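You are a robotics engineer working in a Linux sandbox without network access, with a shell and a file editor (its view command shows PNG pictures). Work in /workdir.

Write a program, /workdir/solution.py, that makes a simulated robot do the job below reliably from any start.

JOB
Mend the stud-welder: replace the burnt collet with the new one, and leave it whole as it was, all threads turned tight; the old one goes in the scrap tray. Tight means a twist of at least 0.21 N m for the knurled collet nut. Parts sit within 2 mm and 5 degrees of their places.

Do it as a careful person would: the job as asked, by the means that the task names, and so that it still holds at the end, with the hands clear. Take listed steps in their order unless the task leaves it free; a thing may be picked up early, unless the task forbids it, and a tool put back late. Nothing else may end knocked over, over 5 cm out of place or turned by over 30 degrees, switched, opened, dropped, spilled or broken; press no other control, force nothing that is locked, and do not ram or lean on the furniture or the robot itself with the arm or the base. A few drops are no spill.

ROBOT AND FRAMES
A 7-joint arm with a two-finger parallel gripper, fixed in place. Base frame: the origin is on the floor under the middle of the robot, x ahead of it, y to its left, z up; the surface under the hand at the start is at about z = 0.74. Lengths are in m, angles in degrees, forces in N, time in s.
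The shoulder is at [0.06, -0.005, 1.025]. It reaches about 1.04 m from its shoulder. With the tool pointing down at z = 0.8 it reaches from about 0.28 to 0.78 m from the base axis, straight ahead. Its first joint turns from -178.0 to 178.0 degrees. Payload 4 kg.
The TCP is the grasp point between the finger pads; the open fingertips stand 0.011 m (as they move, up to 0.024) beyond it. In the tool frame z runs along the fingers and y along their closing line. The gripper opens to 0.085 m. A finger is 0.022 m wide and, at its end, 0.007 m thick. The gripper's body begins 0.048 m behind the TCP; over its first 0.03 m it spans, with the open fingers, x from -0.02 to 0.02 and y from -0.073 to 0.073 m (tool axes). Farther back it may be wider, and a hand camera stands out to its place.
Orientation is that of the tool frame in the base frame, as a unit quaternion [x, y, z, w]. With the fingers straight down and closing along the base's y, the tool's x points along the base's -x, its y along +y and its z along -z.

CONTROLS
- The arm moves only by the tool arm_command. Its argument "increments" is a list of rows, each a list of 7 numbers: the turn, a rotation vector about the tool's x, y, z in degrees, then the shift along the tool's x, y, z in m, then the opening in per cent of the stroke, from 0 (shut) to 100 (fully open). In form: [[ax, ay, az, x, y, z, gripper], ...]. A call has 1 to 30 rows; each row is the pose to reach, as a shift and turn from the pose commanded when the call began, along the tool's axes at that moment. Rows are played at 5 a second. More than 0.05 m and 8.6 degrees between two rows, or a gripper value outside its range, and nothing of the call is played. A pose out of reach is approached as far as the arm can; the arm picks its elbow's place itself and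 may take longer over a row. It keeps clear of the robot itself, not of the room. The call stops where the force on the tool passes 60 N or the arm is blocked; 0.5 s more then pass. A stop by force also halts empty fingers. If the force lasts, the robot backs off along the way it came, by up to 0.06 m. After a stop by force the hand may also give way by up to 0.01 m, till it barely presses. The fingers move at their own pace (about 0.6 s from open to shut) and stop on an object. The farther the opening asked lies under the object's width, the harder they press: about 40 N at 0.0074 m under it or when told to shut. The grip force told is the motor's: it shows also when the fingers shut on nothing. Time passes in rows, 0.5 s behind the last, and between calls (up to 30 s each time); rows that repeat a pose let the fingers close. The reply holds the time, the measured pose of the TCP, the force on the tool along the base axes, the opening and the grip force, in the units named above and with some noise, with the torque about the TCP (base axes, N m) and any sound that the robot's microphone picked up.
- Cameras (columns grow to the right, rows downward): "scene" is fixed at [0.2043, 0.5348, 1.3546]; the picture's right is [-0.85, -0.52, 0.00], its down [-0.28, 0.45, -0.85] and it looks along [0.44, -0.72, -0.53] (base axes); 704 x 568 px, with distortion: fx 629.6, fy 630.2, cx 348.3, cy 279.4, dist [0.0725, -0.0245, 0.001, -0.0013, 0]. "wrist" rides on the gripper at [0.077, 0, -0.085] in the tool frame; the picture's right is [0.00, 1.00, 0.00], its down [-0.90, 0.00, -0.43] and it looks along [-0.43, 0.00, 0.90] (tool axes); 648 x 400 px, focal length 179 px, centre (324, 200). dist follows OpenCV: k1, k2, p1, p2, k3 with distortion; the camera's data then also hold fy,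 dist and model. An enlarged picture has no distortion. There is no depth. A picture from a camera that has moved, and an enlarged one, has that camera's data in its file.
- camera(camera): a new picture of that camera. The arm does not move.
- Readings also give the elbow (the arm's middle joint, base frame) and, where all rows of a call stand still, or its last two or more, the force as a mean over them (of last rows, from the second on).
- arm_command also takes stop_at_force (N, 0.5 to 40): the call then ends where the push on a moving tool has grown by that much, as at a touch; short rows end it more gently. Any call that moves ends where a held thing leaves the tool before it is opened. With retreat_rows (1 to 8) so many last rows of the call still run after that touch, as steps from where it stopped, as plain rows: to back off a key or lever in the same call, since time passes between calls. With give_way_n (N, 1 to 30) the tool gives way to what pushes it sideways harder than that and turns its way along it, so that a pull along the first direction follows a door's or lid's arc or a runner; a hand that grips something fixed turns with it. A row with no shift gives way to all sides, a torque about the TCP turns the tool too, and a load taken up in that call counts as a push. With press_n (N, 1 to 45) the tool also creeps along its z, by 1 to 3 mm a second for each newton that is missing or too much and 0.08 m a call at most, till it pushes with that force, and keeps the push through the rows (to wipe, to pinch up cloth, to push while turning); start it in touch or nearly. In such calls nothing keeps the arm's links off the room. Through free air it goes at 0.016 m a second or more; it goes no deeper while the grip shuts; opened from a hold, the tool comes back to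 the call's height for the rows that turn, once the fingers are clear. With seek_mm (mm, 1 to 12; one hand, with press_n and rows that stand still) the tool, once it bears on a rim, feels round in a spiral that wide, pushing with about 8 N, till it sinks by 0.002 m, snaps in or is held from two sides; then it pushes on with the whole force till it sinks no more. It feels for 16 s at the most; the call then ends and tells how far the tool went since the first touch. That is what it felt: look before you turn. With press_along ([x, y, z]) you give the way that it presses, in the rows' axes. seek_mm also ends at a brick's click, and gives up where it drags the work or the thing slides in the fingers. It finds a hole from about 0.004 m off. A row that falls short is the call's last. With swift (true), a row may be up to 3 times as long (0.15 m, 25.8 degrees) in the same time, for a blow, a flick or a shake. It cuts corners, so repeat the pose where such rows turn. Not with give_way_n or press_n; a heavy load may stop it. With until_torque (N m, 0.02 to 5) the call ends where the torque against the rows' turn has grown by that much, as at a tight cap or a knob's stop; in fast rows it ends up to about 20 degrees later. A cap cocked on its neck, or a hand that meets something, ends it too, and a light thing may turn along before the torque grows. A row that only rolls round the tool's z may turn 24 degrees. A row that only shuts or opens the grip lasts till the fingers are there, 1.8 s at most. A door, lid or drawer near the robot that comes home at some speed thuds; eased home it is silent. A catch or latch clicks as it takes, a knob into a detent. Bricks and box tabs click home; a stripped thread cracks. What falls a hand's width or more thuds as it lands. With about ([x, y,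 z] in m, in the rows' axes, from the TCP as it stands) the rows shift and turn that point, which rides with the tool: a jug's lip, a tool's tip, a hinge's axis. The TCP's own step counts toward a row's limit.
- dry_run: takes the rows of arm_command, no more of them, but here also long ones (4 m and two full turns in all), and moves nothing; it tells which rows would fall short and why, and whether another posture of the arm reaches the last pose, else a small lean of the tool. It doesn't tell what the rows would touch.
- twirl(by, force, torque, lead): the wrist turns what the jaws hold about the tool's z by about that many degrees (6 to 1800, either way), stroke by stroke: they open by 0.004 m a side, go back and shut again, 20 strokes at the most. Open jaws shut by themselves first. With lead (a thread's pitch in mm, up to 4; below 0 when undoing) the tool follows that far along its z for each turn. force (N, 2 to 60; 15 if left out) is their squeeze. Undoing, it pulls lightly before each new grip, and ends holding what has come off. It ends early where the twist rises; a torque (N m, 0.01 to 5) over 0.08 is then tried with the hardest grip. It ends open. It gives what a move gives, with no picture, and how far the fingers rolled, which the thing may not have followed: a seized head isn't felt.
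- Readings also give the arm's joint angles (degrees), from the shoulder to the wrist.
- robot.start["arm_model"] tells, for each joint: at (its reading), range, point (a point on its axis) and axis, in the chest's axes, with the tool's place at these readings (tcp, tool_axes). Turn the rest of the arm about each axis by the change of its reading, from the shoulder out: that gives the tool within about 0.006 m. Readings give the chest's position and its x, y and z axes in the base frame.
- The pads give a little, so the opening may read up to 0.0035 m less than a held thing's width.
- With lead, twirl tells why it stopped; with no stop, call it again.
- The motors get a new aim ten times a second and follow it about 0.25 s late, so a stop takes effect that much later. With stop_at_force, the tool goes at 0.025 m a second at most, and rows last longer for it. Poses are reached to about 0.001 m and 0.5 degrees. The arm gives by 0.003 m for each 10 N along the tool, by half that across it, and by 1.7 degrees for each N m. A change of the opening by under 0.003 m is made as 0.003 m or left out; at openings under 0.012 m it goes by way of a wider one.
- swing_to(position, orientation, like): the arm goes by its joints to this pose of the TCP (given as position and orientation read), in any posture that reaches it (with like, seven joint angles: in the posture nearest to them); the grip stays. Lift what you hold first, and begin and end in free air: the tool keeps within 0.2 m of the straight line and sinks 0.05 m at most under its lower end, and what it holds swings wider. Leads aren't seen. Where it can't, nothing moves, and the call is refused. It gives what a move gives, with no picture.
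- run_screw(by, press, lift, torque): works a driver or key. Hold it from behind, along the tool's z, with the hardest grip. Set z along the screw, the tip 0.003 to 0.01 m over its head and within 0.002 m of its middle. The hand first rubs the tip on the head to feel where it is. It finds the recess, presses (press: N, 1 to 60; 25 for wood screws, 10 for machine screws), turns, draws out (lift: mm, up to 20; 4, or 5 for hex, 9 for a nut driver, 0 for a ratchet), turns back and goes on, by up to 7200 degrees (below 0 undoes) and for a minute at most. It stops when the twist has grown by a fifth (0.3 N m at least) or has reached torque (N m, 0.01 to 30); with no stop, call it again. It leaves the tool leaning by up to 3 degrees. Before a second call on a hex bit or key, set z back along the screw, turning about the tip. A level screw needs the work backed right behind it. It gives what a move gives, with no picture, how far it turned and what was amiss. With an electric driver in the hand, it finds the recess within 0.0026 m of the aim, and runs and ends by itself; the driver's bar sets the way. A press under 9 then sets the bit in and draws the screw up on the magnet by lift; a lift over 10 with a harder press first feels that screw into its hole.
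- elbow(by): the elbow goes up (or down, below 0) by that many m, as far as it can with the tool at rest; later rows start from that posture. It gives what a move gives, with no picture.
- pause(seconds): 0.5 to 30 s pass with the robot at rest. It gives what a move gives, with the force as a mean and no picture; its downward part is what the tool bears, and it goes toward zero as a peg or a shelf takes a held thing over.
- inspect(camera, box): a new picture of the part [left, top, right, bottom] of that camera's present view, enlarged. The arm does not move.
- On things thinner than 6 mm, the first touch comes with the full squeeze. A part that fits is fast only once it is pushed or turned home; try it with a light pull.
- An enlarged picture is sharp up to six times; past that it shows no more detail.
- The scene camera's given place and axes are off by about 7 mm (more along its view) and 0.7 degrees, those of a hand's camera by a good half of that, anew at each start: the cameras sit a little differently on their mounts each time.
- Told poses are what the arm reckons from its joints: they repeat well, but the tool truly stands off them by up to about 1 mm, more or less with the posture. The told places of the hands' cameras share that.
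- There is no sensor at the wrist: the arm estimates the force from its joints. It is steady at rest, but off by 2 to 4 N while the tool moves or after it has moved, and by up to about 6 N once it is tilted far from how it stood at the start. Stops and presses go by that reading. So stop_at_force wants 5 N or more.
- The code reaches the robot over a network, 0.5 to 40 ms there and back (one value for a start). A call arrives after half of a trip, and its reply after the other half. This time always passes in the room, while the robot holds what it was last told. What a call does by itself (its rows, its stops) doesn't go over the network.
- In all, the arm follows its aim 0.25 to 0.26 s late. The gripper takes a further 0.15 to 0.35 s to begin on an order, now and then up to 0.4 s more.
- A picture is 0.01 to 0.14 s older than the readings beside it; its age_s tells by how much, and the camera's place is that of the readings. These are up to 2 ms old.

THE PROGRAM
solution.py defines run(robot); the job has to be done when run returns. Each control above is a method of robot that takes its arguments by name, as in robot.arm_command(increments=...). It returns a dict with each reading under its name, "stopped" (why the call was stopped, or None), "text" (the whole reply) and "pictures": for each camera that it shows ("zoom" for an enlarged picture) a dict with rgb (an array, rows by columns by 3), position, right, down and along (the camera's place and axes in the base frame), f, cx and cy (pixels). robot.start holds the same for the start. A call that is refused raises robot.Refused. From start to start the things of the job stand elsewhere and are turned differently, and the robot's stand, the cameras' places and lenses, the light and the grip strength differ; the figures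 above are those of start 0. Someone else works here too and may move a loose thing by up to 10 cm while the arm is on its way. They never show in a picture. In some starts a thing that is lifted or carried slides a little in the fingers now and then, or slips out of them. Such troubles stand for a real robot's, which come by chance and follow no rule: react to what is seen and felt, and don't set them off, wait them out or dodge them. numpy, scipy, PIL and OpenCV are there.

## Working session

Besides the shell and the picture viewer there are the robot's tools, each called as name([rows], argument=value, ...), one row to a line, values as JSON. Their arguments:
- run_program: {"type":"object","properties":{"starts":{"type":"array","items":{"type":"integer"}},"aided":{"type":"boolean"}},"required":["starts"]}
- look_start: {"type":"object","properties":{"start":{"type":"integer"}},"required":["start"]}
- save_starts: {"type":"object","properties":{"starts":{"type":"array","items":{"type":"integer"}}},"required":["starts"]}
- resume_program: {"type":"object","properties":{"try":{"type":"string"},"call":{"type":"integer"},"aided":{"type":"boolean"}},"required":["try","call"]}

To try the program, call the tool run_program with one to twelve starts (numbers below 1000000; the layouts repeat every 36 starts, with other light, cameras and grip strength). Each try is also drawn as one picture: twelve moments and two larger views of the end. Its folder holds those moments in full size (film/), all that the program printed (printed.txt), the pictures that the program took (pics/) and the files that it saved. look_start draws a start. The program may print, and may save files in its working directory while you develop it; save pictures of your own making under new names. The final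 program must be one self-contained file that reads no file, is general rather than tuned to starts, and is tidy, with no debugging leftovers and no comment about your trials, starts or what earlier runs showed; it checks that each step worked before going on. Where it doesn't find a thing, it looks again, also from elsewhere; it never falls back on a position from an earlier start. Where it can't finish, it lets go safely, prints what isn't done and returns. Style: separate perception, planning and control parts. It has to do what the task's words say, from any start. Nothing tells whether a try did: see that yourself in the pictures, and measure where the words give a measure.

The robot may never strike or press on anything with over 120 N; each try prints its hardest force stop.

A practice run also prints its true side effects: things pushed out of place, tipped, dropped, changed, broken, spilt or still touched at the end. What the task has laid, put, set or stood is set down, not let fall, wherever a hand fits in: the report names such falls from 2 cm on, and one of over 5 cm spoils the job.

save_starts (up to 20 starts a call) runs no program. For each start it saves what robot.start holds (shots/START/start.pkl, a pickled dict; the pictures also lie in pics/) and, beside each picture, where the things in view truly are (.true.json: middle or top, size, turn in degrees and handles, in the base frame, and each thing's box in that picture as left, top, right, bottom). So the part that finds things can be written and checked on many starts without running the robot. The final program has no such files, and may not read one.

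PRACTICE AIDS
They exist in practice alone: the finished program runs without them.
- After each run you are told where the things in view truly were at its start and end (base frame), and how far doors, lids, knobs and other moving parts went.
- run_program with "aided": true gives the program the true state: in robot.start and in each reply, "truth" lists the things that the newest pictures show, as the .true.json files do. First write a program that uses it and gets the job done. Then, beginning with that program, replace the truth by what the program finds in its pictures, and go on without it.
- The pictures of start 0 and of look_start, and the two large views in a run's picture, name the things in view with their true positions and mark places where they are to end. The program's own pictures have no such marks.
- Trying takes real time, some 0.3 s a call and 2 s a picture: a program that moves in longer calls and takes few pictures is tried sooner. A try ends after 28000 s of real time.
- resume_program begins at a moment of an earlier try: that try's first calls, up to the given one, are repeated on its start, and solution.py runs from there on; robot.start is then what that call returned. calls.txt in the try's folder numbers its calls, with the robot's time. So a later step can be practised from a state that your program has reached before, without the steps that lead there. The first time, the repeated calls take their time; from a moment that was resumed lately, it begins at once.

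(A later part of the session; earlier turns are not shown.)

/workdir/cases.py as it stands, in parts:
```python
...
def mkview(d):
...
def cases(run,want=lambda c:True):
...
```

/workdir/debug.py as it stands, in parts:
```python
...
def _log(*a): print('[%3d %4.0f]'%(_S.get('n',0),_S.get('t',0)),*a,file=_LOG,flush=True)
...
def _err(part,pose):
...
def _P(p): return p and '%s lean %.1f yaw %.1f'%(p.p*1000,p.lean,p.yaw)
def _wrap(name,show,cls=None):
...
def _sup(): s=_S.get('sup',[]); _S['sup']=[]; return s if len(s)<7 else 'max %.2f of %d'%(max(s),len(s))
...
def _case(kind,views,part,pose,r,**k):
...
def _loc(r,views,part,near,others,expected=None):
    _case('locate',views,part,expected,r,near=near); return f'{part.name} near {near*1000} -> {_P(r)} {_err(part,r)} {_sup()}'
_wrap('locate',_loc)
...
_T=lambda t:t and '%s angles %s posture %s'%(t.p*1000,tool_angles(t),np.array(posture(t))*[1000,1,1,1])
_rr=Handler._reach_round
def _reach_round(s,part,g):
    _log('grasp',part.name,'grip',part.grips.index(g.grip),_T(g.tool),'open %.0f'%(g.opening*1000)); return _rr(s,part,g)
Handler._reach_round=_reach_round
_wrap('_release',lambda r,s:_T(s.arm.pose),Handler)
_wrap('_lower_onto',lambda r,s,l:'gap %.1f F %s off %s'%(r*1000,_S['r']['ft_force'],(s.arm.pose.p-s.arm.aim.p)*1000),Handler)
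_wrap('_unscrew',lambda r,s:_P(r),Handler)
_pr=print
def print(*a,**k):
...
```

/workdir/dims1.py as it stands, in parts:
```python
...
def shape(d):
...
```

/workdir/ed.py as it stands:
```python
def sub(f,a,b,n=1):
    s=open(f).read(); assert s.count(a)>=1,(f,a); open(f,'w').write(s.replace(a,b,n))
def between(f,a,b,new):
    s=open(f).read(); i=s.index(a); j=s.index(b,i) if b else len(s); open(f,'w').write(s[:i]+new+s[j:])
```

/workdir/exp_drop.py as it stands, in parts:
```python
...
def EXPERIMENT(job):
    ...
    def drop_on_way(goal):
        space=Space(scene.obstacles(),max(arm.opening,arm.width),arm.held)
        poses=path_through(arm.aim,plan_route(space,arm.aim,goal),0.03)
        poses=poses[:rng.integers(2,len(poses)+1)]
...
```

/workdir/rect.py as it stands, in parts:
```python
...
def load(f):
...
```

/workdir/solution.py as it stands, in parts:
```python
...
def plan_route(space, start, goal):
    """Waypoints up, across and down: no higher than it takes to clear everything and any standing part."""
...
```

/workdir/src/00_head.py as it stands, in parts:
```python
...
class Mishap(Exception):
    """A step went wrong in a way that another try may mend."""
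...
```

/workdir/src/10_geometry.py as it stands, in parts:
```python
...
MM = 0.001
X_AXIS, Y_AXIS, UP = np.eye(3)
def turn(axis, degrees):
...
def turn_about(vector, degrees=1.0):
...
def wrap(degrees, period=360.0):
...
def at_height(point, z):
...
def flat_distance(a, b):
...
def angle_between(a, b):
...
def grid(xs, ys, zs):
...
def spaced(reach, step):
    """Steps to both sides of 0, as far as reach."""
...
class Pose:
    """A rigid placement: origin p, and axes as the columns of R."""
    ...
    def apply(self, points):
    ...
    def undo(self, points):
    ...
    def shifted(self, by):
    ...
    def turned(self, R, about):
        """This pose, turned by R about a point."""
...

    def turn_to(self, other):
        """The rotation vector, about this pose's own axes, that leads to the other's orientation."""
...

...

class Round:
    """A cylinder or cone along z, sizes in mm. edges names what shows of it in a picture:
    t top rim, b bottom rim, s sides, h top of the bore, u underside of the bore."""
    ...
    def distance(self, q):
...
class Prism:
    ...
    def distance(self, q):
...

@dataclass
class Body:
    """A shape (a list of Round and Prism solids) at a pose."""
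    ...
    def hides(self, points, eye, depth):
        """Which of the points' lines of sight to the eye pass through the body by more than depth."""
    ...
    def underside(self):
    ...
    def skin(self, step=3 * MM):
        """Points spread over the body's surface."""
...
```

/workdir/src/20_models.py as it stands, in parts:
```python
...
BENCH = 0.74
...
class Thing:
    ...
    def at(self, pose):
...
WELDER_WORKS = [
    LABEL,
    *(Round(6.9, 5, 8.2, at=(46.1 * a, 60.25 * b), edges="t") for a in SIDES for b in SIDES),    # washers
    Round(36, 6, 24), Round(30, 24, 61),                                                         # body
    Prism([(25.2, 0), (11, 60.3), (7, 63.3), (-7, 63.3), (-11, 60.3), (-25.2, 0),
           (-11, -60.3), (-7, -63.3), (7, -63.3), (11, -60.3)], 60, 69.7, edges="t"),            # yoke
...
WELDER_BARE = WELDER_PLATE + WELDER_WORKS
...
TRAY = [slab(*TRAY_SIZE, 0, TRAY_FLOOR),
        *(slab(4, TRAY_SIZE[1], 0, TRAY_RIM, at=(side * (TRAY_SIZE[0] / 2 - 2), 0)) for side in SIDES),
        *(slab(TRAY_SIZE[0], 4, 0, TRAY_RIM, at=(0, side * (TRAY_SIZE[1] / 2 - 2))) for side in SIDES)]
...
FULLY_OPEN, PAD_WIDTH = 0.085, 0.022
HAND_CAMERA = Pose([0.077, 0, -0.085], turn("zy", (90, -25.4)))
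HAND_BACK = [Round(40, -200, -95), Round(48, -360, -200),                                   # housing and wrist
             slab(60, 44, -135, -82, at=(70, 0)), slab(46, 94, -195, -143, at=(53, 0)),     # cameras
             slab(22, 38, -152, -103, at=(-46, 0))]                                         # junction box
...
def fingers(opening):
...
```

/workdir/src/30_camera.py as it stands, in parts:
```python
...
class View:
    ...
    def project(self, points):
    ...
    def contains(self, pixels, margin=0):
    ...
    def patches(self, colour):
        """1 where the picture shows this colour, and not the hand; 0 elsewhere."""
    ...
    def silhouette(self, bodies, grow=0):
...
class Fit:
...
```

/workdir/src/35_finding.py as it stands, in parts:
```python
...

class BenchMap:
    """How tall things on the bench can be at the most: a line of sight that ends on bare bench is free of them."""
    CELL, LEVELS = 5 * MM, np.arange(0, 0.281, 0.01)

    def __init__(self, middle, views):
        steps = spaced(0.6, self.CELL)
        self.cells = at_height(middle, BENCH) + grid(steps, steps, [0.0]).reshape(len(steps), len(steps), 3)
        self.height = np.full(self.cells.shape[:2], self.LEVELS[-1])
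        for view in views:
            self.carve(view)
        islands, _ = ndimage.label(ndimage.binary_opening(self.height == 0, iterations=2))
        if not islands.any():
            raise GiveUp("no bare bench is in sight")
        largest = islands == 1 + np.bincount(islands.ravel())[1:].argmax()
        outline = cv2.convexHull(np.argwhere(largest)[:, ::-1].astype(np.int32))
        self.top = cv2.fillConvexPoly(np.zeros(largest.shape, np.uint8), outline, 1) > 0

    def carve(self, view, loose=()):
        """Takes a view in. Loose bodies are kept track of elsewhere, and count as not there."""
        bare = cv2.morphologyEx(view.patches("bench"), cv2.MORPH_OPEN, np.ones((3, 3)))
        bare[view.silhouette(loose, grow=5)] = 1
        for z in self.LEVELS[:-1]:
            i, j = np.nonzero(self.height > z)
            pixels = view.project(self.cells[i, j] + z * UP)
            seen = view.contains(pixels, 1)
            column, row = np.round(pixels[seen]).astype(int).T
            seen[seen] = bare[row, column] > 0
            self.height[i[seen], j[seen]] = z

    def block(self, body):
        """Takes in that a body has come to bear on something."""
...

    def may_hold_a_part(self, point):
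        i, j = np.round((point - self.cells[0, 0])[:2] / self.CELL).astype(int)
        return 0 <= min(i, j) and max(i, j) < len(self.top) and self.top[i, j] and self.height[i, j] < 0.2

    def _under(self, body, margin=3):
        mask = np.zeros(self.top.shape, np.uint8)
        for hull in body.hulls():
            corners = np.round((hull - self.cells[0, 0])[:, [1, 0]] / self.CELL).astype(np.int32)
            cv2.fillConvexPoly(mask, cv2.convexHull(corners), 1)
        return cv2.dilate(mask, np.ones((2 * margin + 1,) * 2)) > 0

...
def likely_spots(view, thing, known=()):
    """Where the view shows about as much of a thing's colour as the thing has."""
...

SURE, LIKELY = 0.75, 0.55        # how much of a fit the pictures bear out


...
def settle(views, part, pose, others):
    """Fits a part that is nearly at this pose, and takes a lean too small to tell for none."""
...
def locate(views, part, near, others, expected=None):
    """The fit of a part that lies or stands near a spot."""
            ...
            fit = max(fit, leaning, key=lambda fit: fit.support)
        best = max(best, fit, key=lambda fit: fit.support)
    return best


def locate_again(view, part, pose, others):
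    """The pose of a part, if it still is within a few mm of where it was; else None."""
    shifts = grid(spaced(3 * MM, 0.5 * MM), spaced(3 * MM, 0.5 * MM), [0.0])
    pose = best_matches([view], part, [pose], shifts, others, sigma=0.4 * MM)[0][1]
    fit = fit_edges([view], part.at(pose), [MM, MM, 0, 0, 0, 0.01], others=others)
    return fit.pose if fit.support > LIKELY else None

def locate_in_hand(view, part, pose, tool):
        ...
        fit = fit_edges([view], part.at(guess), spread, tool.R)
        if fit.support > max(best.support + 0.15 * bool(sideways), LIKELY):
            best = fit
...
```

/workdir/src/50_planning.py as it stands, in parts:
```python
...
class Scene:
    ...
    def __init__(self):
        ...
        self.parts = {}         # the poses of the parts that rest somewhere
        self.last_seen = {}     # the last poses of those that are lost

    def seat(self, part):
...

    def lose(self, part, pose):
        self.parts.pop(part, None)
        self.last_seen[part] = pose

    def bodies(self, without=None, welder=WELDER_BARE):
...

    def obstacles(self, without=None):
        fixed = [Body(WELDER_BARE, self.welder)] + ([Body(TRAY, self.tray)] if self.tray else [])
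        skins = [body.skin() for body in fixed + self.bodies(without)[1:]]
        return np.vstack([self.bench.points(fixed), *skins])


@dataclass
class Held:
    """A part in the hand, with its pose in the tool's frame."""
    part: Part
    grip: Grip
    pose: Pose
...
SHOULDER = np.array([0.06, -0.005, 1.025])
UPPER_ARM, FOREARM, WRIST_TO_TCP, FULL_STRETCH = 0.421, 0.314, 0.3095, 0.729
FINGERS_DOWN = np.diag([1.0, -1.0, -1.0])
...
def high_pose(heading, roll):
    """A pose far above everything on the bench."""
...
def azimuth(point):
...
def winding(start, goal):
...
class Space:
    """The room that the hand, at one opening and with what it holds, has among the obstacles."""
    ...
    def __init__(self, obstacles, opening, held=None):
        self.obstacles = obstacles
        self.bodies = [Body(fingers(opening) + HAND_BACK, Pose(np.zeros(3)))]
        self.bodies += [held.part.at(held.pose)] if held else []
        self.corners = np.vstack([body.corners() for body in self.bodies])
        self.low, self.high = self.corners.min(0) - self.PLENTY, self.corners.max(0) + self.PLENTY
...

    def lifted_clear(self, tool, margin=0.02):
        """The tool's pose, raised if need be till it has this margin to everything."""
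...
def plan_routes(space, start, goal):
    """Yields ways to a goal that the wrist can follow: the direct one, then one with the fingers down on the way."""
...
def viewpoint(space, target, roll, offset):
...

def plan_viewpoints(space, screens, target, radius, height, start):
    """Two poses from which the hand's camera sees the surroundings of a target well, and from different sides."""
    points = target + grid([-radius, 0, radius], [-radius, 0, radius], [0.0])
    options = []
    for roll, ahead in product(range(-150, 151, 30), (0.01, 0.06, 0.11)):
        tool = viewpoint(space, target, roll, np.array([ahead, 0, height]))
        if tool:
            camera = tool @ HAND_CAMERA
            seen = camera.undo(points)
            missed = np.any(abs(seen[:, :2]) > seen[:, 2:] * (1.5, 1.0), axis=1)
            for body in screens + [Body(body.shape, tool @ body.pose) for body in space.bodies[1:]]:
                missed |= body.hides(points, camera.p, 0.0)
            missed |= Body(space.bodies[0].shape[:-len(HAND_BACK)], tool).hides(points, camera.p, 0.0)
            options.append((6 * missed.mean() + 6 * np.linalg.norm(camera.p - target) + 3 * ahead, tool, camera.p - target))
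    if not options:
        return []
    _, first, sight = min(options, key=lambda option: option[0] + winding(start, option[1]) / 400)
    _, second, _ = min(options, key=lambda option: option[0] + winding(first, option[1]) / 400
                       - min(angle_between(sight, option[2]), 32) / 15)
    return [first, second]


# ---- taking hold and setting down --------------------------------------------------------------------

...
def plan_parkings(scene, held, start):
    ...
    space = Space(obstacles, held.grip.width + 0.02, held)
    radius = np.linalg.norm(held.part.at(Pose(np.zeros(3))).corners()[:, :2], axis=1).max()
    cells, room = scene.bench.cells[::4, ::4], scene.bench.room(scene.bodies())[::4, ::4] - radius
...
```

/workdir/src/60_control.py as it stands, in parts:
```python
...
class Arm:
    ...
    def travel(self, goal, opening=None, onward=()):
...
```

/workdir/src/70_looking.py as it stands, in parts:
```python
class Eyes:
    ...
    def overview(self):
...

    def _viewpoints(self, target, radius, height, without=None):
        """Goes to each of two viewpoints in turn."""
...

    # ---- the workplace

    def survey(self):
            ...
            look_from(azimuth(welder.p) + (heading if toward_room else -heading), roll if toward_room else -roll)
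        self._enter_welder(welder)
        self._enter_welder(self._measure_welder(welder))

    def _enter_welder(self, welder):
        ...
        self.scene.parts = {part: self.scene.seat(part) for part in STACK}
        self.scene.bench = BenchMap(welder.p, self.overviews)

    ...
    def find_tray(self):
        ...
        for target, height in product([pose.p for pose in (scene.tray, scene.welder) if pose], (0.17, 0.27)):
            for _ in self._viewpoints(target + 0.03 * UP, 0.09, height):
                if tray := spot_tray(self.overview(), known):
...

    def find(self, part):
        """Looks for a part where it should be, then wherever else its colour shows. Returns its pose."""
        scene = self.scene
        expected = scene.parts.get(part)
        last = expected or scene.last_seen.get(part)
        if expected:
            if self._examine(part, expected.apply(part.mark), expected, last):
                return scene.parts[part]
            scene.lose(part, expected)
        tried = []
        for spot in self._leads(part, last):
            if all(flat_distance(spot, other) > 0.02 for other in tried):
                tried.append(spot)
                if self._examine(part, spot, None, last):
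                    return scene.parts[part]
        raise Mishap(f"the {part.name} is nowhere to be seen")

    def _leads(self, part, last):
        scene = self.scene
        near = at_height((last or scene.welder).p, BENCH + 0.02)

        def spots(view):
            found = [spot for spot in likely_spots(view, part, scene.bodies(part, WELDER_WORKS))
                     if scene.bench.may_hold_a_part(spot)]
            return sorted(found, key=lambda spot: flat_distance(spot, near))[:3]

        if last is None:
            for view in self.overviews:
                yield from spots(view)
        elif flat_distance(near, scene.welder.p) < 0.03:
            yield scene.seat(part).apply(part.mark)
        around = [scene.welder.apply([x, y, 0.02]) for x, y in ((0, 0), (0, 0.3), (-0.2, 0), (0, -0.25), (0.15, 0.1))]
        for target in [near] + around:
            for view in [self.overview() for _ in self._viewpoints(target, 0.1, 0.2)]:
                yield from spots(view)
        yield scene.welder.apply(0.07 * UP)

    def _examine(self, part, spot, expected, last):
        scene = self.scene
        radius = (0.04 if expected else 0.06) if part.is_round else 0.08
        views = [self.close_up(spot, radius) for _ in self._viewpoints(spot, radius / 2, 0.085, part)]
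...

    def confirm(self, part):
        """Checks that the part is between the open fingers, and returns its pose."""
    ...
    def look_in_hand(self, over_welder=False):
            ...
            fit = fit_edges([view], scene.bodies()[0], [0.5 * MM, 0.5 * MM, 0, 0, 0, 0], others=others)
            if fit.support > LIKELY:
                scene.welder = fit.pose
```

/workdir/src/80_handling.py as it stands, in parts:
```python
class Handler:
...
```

```bash
cd /workdir && cat dev.py | head -30; ls runs | tail -30; cat > /tmp/chk.py <<'E'
exec(open('/workdir/cases.py').read())
import glob
for r in sorted(glob.glob('/workdir/runs/02[235]*')):
    try: D=pickle.load(open(r+'/cases.pkl','rb'))
    except Exception as e: print(r,e); continue
    cells,h,top=D['bench']
    c=[c for c in D['cases'] if c['part']=='new collet' and c['result']]
    if not c: continue
    p=c[0]['result'][0]
    views=[mkview(v) for v in D['overviews']]
    W=Pose(*c[0]['welder'])
    m=BenchMap(W.p,views)
    i,j=np.round((p-m.cells[0,0])[:2]/m.CELL).astype(int)
    q=W.apply([0.37,0,0]); a,b=np.round((q-m.cells[0,0])[:2]/m.CELL).astype(int)
    print(r[-14:],p.round(3),W.undo(p).round(3),m.height[i-2:i+3,j-2:j+3].max(),'card',m.height[a,b],m.top[a,b],flat_distance(q,SHOULDER))
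E
python3 /tmp/chk.py
```

```text
import glob, json, cv2, numpy as np
from rect import load
from mont import mont
def src(*pat):
    fs=sorted(f for p in pat for f in glob.glob(f'/workdir/src/{p}*.py'))
    return ''.join(open(f).read() for f in fs)
def overlay(g,view,bodies,others=(),crop=None,zoom=1):
    im=view.rgb[:,:,::-1].astype(np.uint8).copy(); im=cv2.resize(im,None,fx=zoom,fy=zoom,interpolation=cv2.INTER_CUBIC)
    for b in bodies:
        p,px,n=g['visible_edges'](view,b,others)
        for u in px: cv2.circle(im,tuple(np.round((u+.5)*zoom-.5).astype(int)),0 if zoom==1 else 1,(255,0,255),-1)
    return im
np.set_printoptions(precision=2,suppress=True,linewidth=200)
015_start6
015_start8
015_start9
016_start0
016_start12
016_start15
016_start3
016_start5
016_start7
017_start0
017_start12
017_start15
017_start3
017_start5
018_start0
019_start0
020_start0
021_start0
022_start0
023_start1
023_start12
023_start14
023_start2
023_start4
023_start7
024_start7
025_start12
025_start15
025_start3
025_start7
uns/022_start0 [ 0.56 -0.01  0.74] [-0.03  0.22  0.  ] 0.08 card 0.0 True 0.9268050187517224
uns/023_start1 [ 0.54 -0.02  0.74] [-0.1   0.26 -0.  ] 0.07 card 0.0 True 0.9888416447531786
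ns/023_start12 [ 0.44 -0.67  0.74] [0.2  0.07 0.  ] 0.07 card 0.28 True 0.9534869050173606
ns/023_start14 [0.55 0.13 0.74] [-0.04  0.26  0.  ] 0.09 card 0.28 True 0.909157068663594
uns/023_start2 [ 0.59 -0.22  0.74] [-0.1   0.01  0.  ] 0.08 card 0.0 True 1.0246493560139838
uns/023_start4 [0.57 0.   0.74] [-0.07  0.08  0.  ] 0.08 card 0.28 True 0.9524157529404743
uns/023_start7 [ 0.83 -0.18  0.74] [0.19 0.05 0.  ] 0.07 card 0.0 True 0.9769347305830771
ns/025_start12 [ 0.44 -0.67  0.74] [0.2  0.07 0.  ] 0.07 card 0.28 True 0.9535120758789499
ns/025_start15 [ 0.72 -0.27  0.74] [ 0.09  0.01 -0.  ] 0.07 card 0.0 True 0.9892249037932201
uns/025_start3 [0.76 0.06 0.74] [0.07 0.19 0.  ] 0.08 card 0.28 True 1.0076967837475967
uns/025_start7 [ 0.83 -0.18  0.74] [0.19 0.05 0.  ] 0.07 card 0.0 True 0.9771024819888935
```

View /workdir/start0/pics/000_scene.png

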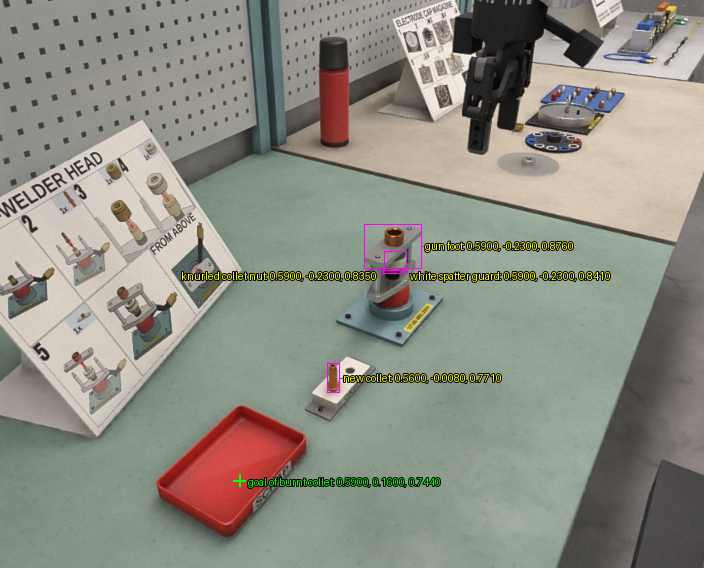

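```bash
cd /workdir && cat > /tmp/e1.py <<'E'
exec(open('/workdir/ed.py').read())
F='src/35_finding.py'
between(F,'class BenchMap:','    def block(self, body):','''class BenchMap:
    """How tall things on the bench can be at the most: a line of sight that ends on bare bench is free of them."""
    CELL, LEVELS = 5 * MM, np.arange(0, 0.281, 0.01)

    def __init__(self, views):
        xs, ys = np.arange(-0.2, 1.1, self.CELL), spaced(1.0, self.CELL)
        self.cells = grid(xs, ys, [BENCH]).reshape(len(xs), len(ys), 3)
        self.height = np.full(self.cells.shape[:2], self.LEVELS[-1])
        self.top = np.zeros(self.height.shape, bool)
        for view in views:
            self.carve(view)

    def carve(self, view, loose=()):
        """Takes a view in. Loose bodies are kept track of elsewhere, and count as not there."""
        bare = cv2.morphologyEx(view.patches("bench"), cv2.MORPH_OPEN, np.ones((3, 3)))
        bare[view.silhouette(loose, grow=5)] = 1
        for z in self.LEVELS[:-1]:
            i, j = np.nonzero(self.height > z)
            pixels = view.project(self.cells[i, j] + z * UP)
            seen = view.contains(pixels, 1)
            column, row = np.round(pixels[seen]).astype(int).T
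            seen[seen] = bare[row, column] > 0
            self.height[i[seen], j[seen]] = z
        islands, count = ndimage.label(ndimage.binary_opening(self.height == 0, iterations=2))
        if count:
            largest = islands == 1 + np.bincount(islands.ravel())[1:].argmax()
            outline = cv2.convexHull(np.argwhere(largest)[:, ::-1].astype(np.int32))
            self.top = cv2.fillConvexPoly(np.zeros(largest.shape, np.uint8), outline, 1) > 0

''')
between(F,'    def may_hold_a_part','    def _under','''    def may_hold_a_part(self, point):
        """Whether a point is over the bench, and not in or behind something tall."""
        cell = tuple(np.round((point - self.cells[0, 0])[:2] / self.CELL).astype(int))
        return 0 <= min(cell) and np.all(np.less(cell, self.top.shape)) and self.top[cell] and self.height[cell] < 0.16

    def bears(self, body):
        """Whether there may be something under a body for it to rest on."""
        return body.underside() < BENCH + self.height[self._under(body, margin=1)].max(initial=0.0) + 5 * MM

''')
sub(F,'''SURE, LIKELY = 0.75, 0.55        # how much of a fit the pictures bear out
''','''SURE, LIKELY, POSSIBLE = 0.75, 0.62, 0.45       # how much of a fit the pictures bear out
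''')
sub(F,'''        best = max(best, fit, key=lambda fit: fit.support)
    return best
''','''        best = max(best, fit, key=lambda fit: fit.support)
    if best.pose and 180 in part.leans:
        corners = part.at(best.pose).corners()
        other_way_up = best.pose.turned(turn_about(best.pose.R[:, 1], 180), (corners.min(0) + corners.max(0)) / 2)
        best = max(best, settle(views, part, other_way_up, others), key=lambda fit: fit.support)
    return best
''')
sub(F,'return fit.pose if fit.support > LIKELY else None','return fit.pose if fit.support > POSSIBLE else None')
sub(F,'best.support + 0.15 * bool(sideways), LIKELY)','best.support + 0.15 * bool(sideways), POSSIBLE)')

F='src/50_planning.py'
between(F,'def plan_viewpoints','# ---- taking hold','''def plan_viewpoints(space, screens, target, radius, height, start):
    """Yields poses from which the hand's camera sees the surroundings of a target well, each from another side."""
    points = target + grid([-radius, 0, radius], [-radius, 0, radius], [0.0])
    options, sights = [], []
    for roll, ahead in product(range(-150, 151, 30), (0.01, 0.06, 0.11)):
        if tool := viewpoint(space, target, roll, np.array([ahead, 0, height])):
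            camera = tool @ HAND_CAMERA
            seen = camera.undo(points)
            missed = np.any(abs(seen[:, :2]) > seen[:, 2:] * (1.5, 1.0), axis=1)
            for body in screens + space.in_view(tool):
                missed |= body.hides(points, camera.p, 0.0)
            sight = camera.p - target
            options.append((6 * missed.mean() + 6 * np.linalg.norm(sight) + 3 * ahead, tool, sight))
    while options:
        costs = [cost + winding(start, tool) / 400 - min([32, *(angle_between(sight, s) for s in sights)]) / 15
                 for cost, tool, sight in options]
        _, start, sight = options.pop(np.argmin(costs))
        sights.append(sight)
        yield start


''')
sub(F,'''        self.bodies = [Body(fingers(opening) + HAND_BACK, Pose(np.zeros(3)))]
        self.bodies += [held.part.at(held.pose)] if held else []
''','''        self.bodies = [Body(HAND_BACK, ORIGIN), Body(fingers(opening), ORIGIN)]
        self.bodies += [held.part.at(held.pose)] if held else []
''')
sub(F,'''    def lifted_clear(''','''    def in_view(self, tool):
        """The bodies that ride with the tool before its camera."""
        return [Body(body.shape, tool @ body.pose) for body in self.bodies[1:]]

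    def lifted_clear(''')
sub(F,'held.part.at(Pose(np.zeros(3)))','held.part.at(ORIGIN)')
sub('src/10_geometry.py','''class Round:
''','''ORIGIN = Pose(np.zeros(3))


class Round:
''')
sub(F,'''UPPER_ARM, FOREARM''','''FARTHEST = 0.88     # over the bench from the shoulder, for anything that the hand is to take
UPPER_ARM, FOREARM''')

F='src/70_looking.py'
between(F,'    def _viewpoints','    # ---- the workplace','''    def _viewpoints(self, target, radius, height, count, without=None):
        """Goes to so many viewpoints in turn."""
        arm = self.arm
        space = Space(self.scene.obstacles(), arm.width if arm.held else FULLY_OPEN, arm.held)
        screens = [body for body in self.scene.bodies(without) if body.distance(target) > 0]
        planned = islice(plan_viewpoints(space, screens, target, radius, height, arm.aim), count + 4)
        return islice((tool for tool in planned if arm.travel(tool, FULLY_OPEN)), count)

''')
sub(F,'''        self._enter_welder(welder)
        self._enter_welder(self._measure_welder(welder))
''','''        self._enter_welder(welder)
        self._enter_welder(self._measure_welder(welder))
''')
sub(F,'BenchMap(welder.p, self.overviews)','BenchMap(self.overviews)')
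sub(F,'self._viewpoints(target + 0.03 * UP, 0.09, height)','self._viewpoints(target + 0.03 * UP, 0.09, height, 2)')
between(F,'    def find(self, part):','    def confirm','''    def find(self, part):
        """Looks for a part where it should be, then wherever else its colour shows. Returns its pose."""
        scene, tried = self.scene, []
        if expected := scene.parts.get(part):
            scene.lose(part, expected)
            if self._examine(part, expected.apply(part.mark), expected):
                return scene.parts[part]
        for spot in self._leads(part):
            if all(flat_distance(spot, other) > 0.02 for other in tried):
                tried.append(spot)
                if self._examine(part, spot):
                    return scene.parts[part]
        raise Mishap(f"the {part.name} is nowhere to be seen")

    def _leads(self, part):
        """Yields spots at which a lost part may be, and looks farther and farther afield for more."""
        scene, last = self.scene, self.scene.last_seen.get(part)
        near = at_height((last or scene.welder).p, BENCH + 0.02)

        def spots(view):
            found = [spot for spot in likely_spots(view, part, scene.bodies(part, WELDER_WORKS))
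                     if flat_distance(spot, SHOULDER) < FARTHEST
                     and (scene.bench.may_hold_a_part(spot) or flat_distance(spot, scene.welder.p) < 0.12)]
            return sorted(found, key=lambda spot: flat_distance(spot, near))[:4]

        if last is None:
            for view in self.overviews:
                yield from spots(view)
        elif flat_distance(near, scene.welder.p) < 0.03:
            yield scene.seat(part).apply(part.mark)
        for _ in self._viewpoints(near, 0.1, 0.2, 4):
            yield from spots(self._map_overview())
        yield scene.welder.apply(0.07 * UP)
        for heading, roll in ((0, -90), (-35, 0), (-70, -90), (-35, 90), (0, 90), (35, 0), (70, 90), (35, -90)):
            if self.arm.travel(high_pose(0.5 * azimuth(scene.welder.p) + heading, roll), FULLY_OPEN):
                yield from spots(self._map_overview())

    def _map_overview(self):
        view = self.overview()
        self.scene.bench.carve(view)
        return view

    def _examine(self, part, spot, expected=None):
        """Takes close-ups of a spot, more of them if in doubt, and enters the part in the scene if they show it."""
        scene, views, fit = self.scene, [], Fit(None, 0.0)
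        radius = (0.04 if expected else 0.06) if part.is_round else 0.08
        for _ in self._viewpoints(spot, radius / 2, 0.085, 4, part):
            views.append(self.close_up(spot, radius))
            if len(views) > 1:
                fit = locate(views, part, spot, scene.bodies(part), expected)
                if not POSSIBLE < fit.support < SURE:
                    break
                spot = fit.pose.apply(part.mark)
        if fit.support < LIKELY or not scene.can_rest(part, fit.pose):
            return False
        pose, last = fit.pose, scene.last_seen.get(part)
        if last and not part.is_round and abs(wrap(pose.yaw - last.yaw)) > 90:
            pose = pose @ Pose(np.zeros(3), turn("z", 180))
        scene.parts[part] = pose
        for view in views:
            scene.bench.carve(view, [part.at(pose)])
        return True

''')
sub(F,'if fit.support > LIKELY:\n                scene.welder','if fit.support > POSSIBLE:\n                scene.welder')
sub('src/50_planning.py','''    def lose(self, part, pose):''','''    def can_rest(self, part, pose):
        """Whether a part at this pose has something to rest on."""
        body = part.at(pose)
        return self.bench.bears(body) or any(other.distance(body.skin()).min() < 4 * MM for other in self.bodies(part))

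    def lose(self, part, pose):''')

# dev tools
sub('debug.py',"""_case('locate',views,part,expected,r,near=near); return f'{part.name} near {near*1000} -> {_P(r)} {_err(part,r)} {_sup()}'""",
"""_case('locate',views,part,expected,r.pose,near=near,support=r.support); _sup(); return f'{part.name} {len(views)}v near {near*1000} -> sup {r.support:.2f} {_P(r.pose)} {_err(part,r.pose)}'""")
between('debug.py','_rr=Handler._reach_round',"_wrap('_release'",'''_rr=Handler._reach_round
def _reach_round(s,part,gs):
    def told():
        for g in gs:
            _log('grasp',part.name,'grip',part.grips.index(g.grip),_T(g.tool),'open %.0f'%(g.opening*1000)); yield g
    return _rr(s,part,told())
Handler._reach_round=_reach_round
''')
sub('exp_drop.py','plan_route(space,arm.aim,goal)','next(plan_routes(space,arm.aim,goal))')
E
python3 /tmp/e1.py && ./build.sh debug.py && grep -n "Pose(np.zeros(3)" src/*.py
```

```text
src/10_geometry.py:94:ORIGIN = Pose(np.zeros(3))
src/70_looking.py:69:                poses = [welder @ Pose(np.zeros(3), turn("z", half + yaw)) for half in (0, 180) for yaw in spaced(6, 2)]
src/70_looking.py:149:            pose = pose @ Pose(np.zeros(3), turn("z", 180))
```

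```bash
cd /workdir && cat > /tmp/e2.py <<'E'
exec(open('/workdir/ed.py').read())
F='src/70_looking.py'
sub(F,'''            scene.lose(part, expected)
            if self._examine(part, expected.apply(part.mark), expected):
                return scene.parts[part]
''','''            if self._examine(part, expected.apply(part.mark), expected):
                return scene.parts[part]
            scene.lose(part, expected)
''')
sub(F,'fit.pose, scene.last_seen.get(part)','fit.pose, scene.lost.pop(part, expected)')
sub(F,'self.scene.last_seen.get(part)','self.scene.lost.get(part)')
sub(F,'''poses = [welder @ Pose(np.zeros(3), turn("z", half + yaw)) for half in (0, 180) for yaw in spaced(6, 2)]''','''poses = [welder.spun(half + yaw) for half in (0, 180) for yaw in spaced(6, 2)]''')
sub(F,'pose = pose @ Pose(np.zeros(3), turn("z", 180))','pose = pose.spun(180)')
sub('src/10_geometry.py','''    def turn_to(self, other):''','''    def spun(self, degrees):
        """This pose, turned about its own z."""
        return Pose(self.p, self.R @ turn("z", degrees))

    def turn_to(self, other):''')
F='src/50_planning.py'
sub(F,'''        self.last_seen = {}     # the last poses of those that are lost''','''        self.lost = {}          # the last known poses of those that have to be looked for''')
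sub(F,'self.last_seen[part] = pose','self.lost[part] = pose')
between(F,'    def obstacles(self','@dataclass\nclass Held','''    def obstacles(self, without=None):
        """Points on all that the hand has to keep off, and where a part that was lost over the welder may stick."""
        fixed = [Body(WELDER_BARE, self.welder)] + ([Body(TRAY, self.tray)] if self.tray else [])
        bodies = fixed + self.bodies(without)[1:]
        for part, pose in self.lost.items():
            if flat_distance(pose.p, self.welder.p) < 0.1:
                bodies.append(part.at(self.welder.shifted((part.entry + 0.01) * UP)))
        return np.vstack([self.bench.points(fixed), *(body.skin() for body in bodies)])


''')
E
python3 /tmp/e2.py && grep -n last_seen src/*.py debug.py exp_drop.py; ./build.sh debug.py
```

```text
(no output)
```

run_program(starts=[1,4,7,40], aided=true)

```text
start 1: the program ran to its end; ended at 1960 s after 1004 calls; force stops 0; side effects: none; picture: runs/026_start1/film.png
truly, at the start (base frame, m): new collet middle [0.543, -0.02, 0.767], turned 128.0 degrees; white spatter guard middle [0.64, -0.28, 0.841], turned -90.0 degrees; gun foot middle [0.64, -0.28, 0.876], turned -90.0 degrees; scrap top [0.64, 0.11, 0.744], turned -90.0 degrees
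truly, at the end (base frame, m): new collet middle [0.543, -0.02, 0.767], turned 128.0 degrees; white spatter guard middle [0.501, -0.12, 0.748], turned -90.0 degrees; knurled collet nut middle [0.459, -0.441, 0.75], turned -123.0 degrees; gun foot middle [0.44, -0.281, 0.754], turned -90.0 degrees; burnt collet middle [0.642, 0.111, 0.771], turned -109.0 degrees; scrap top [0.64, 0.11, 0.744], turned -90.0 degrees; scrap tray middle [0.64, 0.11, 0.752], turned -90.0 degrees
Trying again, as the burnt collet is nowhere to be seen
Trying again, as the burnt collet is nowhere to be seen
Trying again, as the burnt collet is nowhere to be seen
Trying again, as the burnt collet is nowhere to be seen
Trying again, as the burnt collet is nowhere to be seen
Stopping, as one step failed again and again. Not done: put the burnt collet in the scrap tray; fit the new collet; screw the collet nut on tight; fit the spatter guard; fit the gun foot

start 4: the program ran to its end; ended at 680 s after 332 calls; force stops 0; side effects: none; picture: runs/026_start4/film.png
truly, at the start (base frame, m): new collet middle [0.572, 0.003, 0.767], turned -33.0 degrees; white spatter guard middle [0.64, -0.08, 0.841], turned -90.0 degrees; gun foot middle [0.64, -0.08, 0.876], turned -90.0 degrees; scrap top [0.64, 0.31, 0.744], turned -90.0 degrees
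truly, at the end (base frame, m): new collet middle [0.64, -0.081, 0.845], turned 125.0 degrees; white spatter guard middle [0.64, -0.08, 0.841], turned -90.0 degrees; knurled collet nut middle [0.64, -0.08, 0.835], turned 0.0 degrees; gun foot middle [0.64, -0.08, 0.876], turned -90.0 degrees; burnt collet middle [0.641, 0.31, 0.771], turned -92.0 degrees; scrap top [0.64, 0.31, 0.744], turned -90.0 degrees

start 7: the program ran to its end; ended at 1208 s after 618 calls; force stops 0; side effects: none; picture: runs/026_start7/film.png
truly, at the start (base frame, m): new collet middle [0.826, -0.182, 0.767], turned -147.0 degrees; white spatter guard middle [0.64, -0.23, 0.841], turned -90.0 degrees; knurled collet nut middle [0.64, -0.23, 0.835], turned -90.0 degrees; gun foot middle [0.64, -0.23, 0.876], turned -90.0 degrees; scrap top [0.64, 0.16, 0.744], turned -90.0 degrees
truly, at the end (base frame, m): new collet middle [0.64, -0.231, 0.845], turned 136.0 degrees; white spatter guard middle [0.64, -0.231, 0.841], turned 134.0 degrees; knurled collet nut middle [0.64, -0.23, 0.835], turned 113.0 degrees; gun foot middle [0.64, -0.23, 0.876], turned -90.0 degrees; burnt collet middle [0.641, 0.162, 0.771], turned -104.0 degrees; scrap top [0.64, 0.16, 0.744], turned -90.0 degrees
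Trying again, as the new collet doesn't sit in its place
Trying again, as the spatter guard is no longer where it was

start 40: the program ran to its end; ended at 1656 s after 794 calls; force stops 0; side effects: none; picture: runs/026_start40/film.png
truly, at the start (base frame, m): new collet middle [0.572, 0.003, 0.767], turned -33.0 degrees; white spatter guard middle [0.64, -0.08, 0.841], turned -90.0 degrees; knurled collet nut middle [0.64, -0.08, 0.835], turned -90.0 degrees; gun foot middle [0.64, -0.08, 0.876], turned -90.0 degrees; scrap top [0.64, 0.31, 0.744], turned -90.0 degrees
truly, at the end (base frame, m): new collet middle [0.572, 0.003, 0.767], turned -33.0 degrees; knurled collet nut middle [0.5, 0.081, 0.75], turned -124.0 degrees; burnt collet middle [0.64, 0.309, 0.771], turned -91.0 degrees; scrap top [0.64, 0.31, 0.744], turned -90.0 degrees
Trying again, as the burnt collet isn't in the tray
Trying again, as the burnt collet is nowhere to be seen
Trying again, as the burnt collet is nowhere to be seen
Trying again, as the burnt collet is nowhere to be seen
Trying again, as the burnt collet is nowhere to be seen
Stopping, as one step failed again and again. Not done: put the burnt collet in the scrap tray; fit the new collet; screw the collet nut on tight; fit the spatter guard; fit the gun foot
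```

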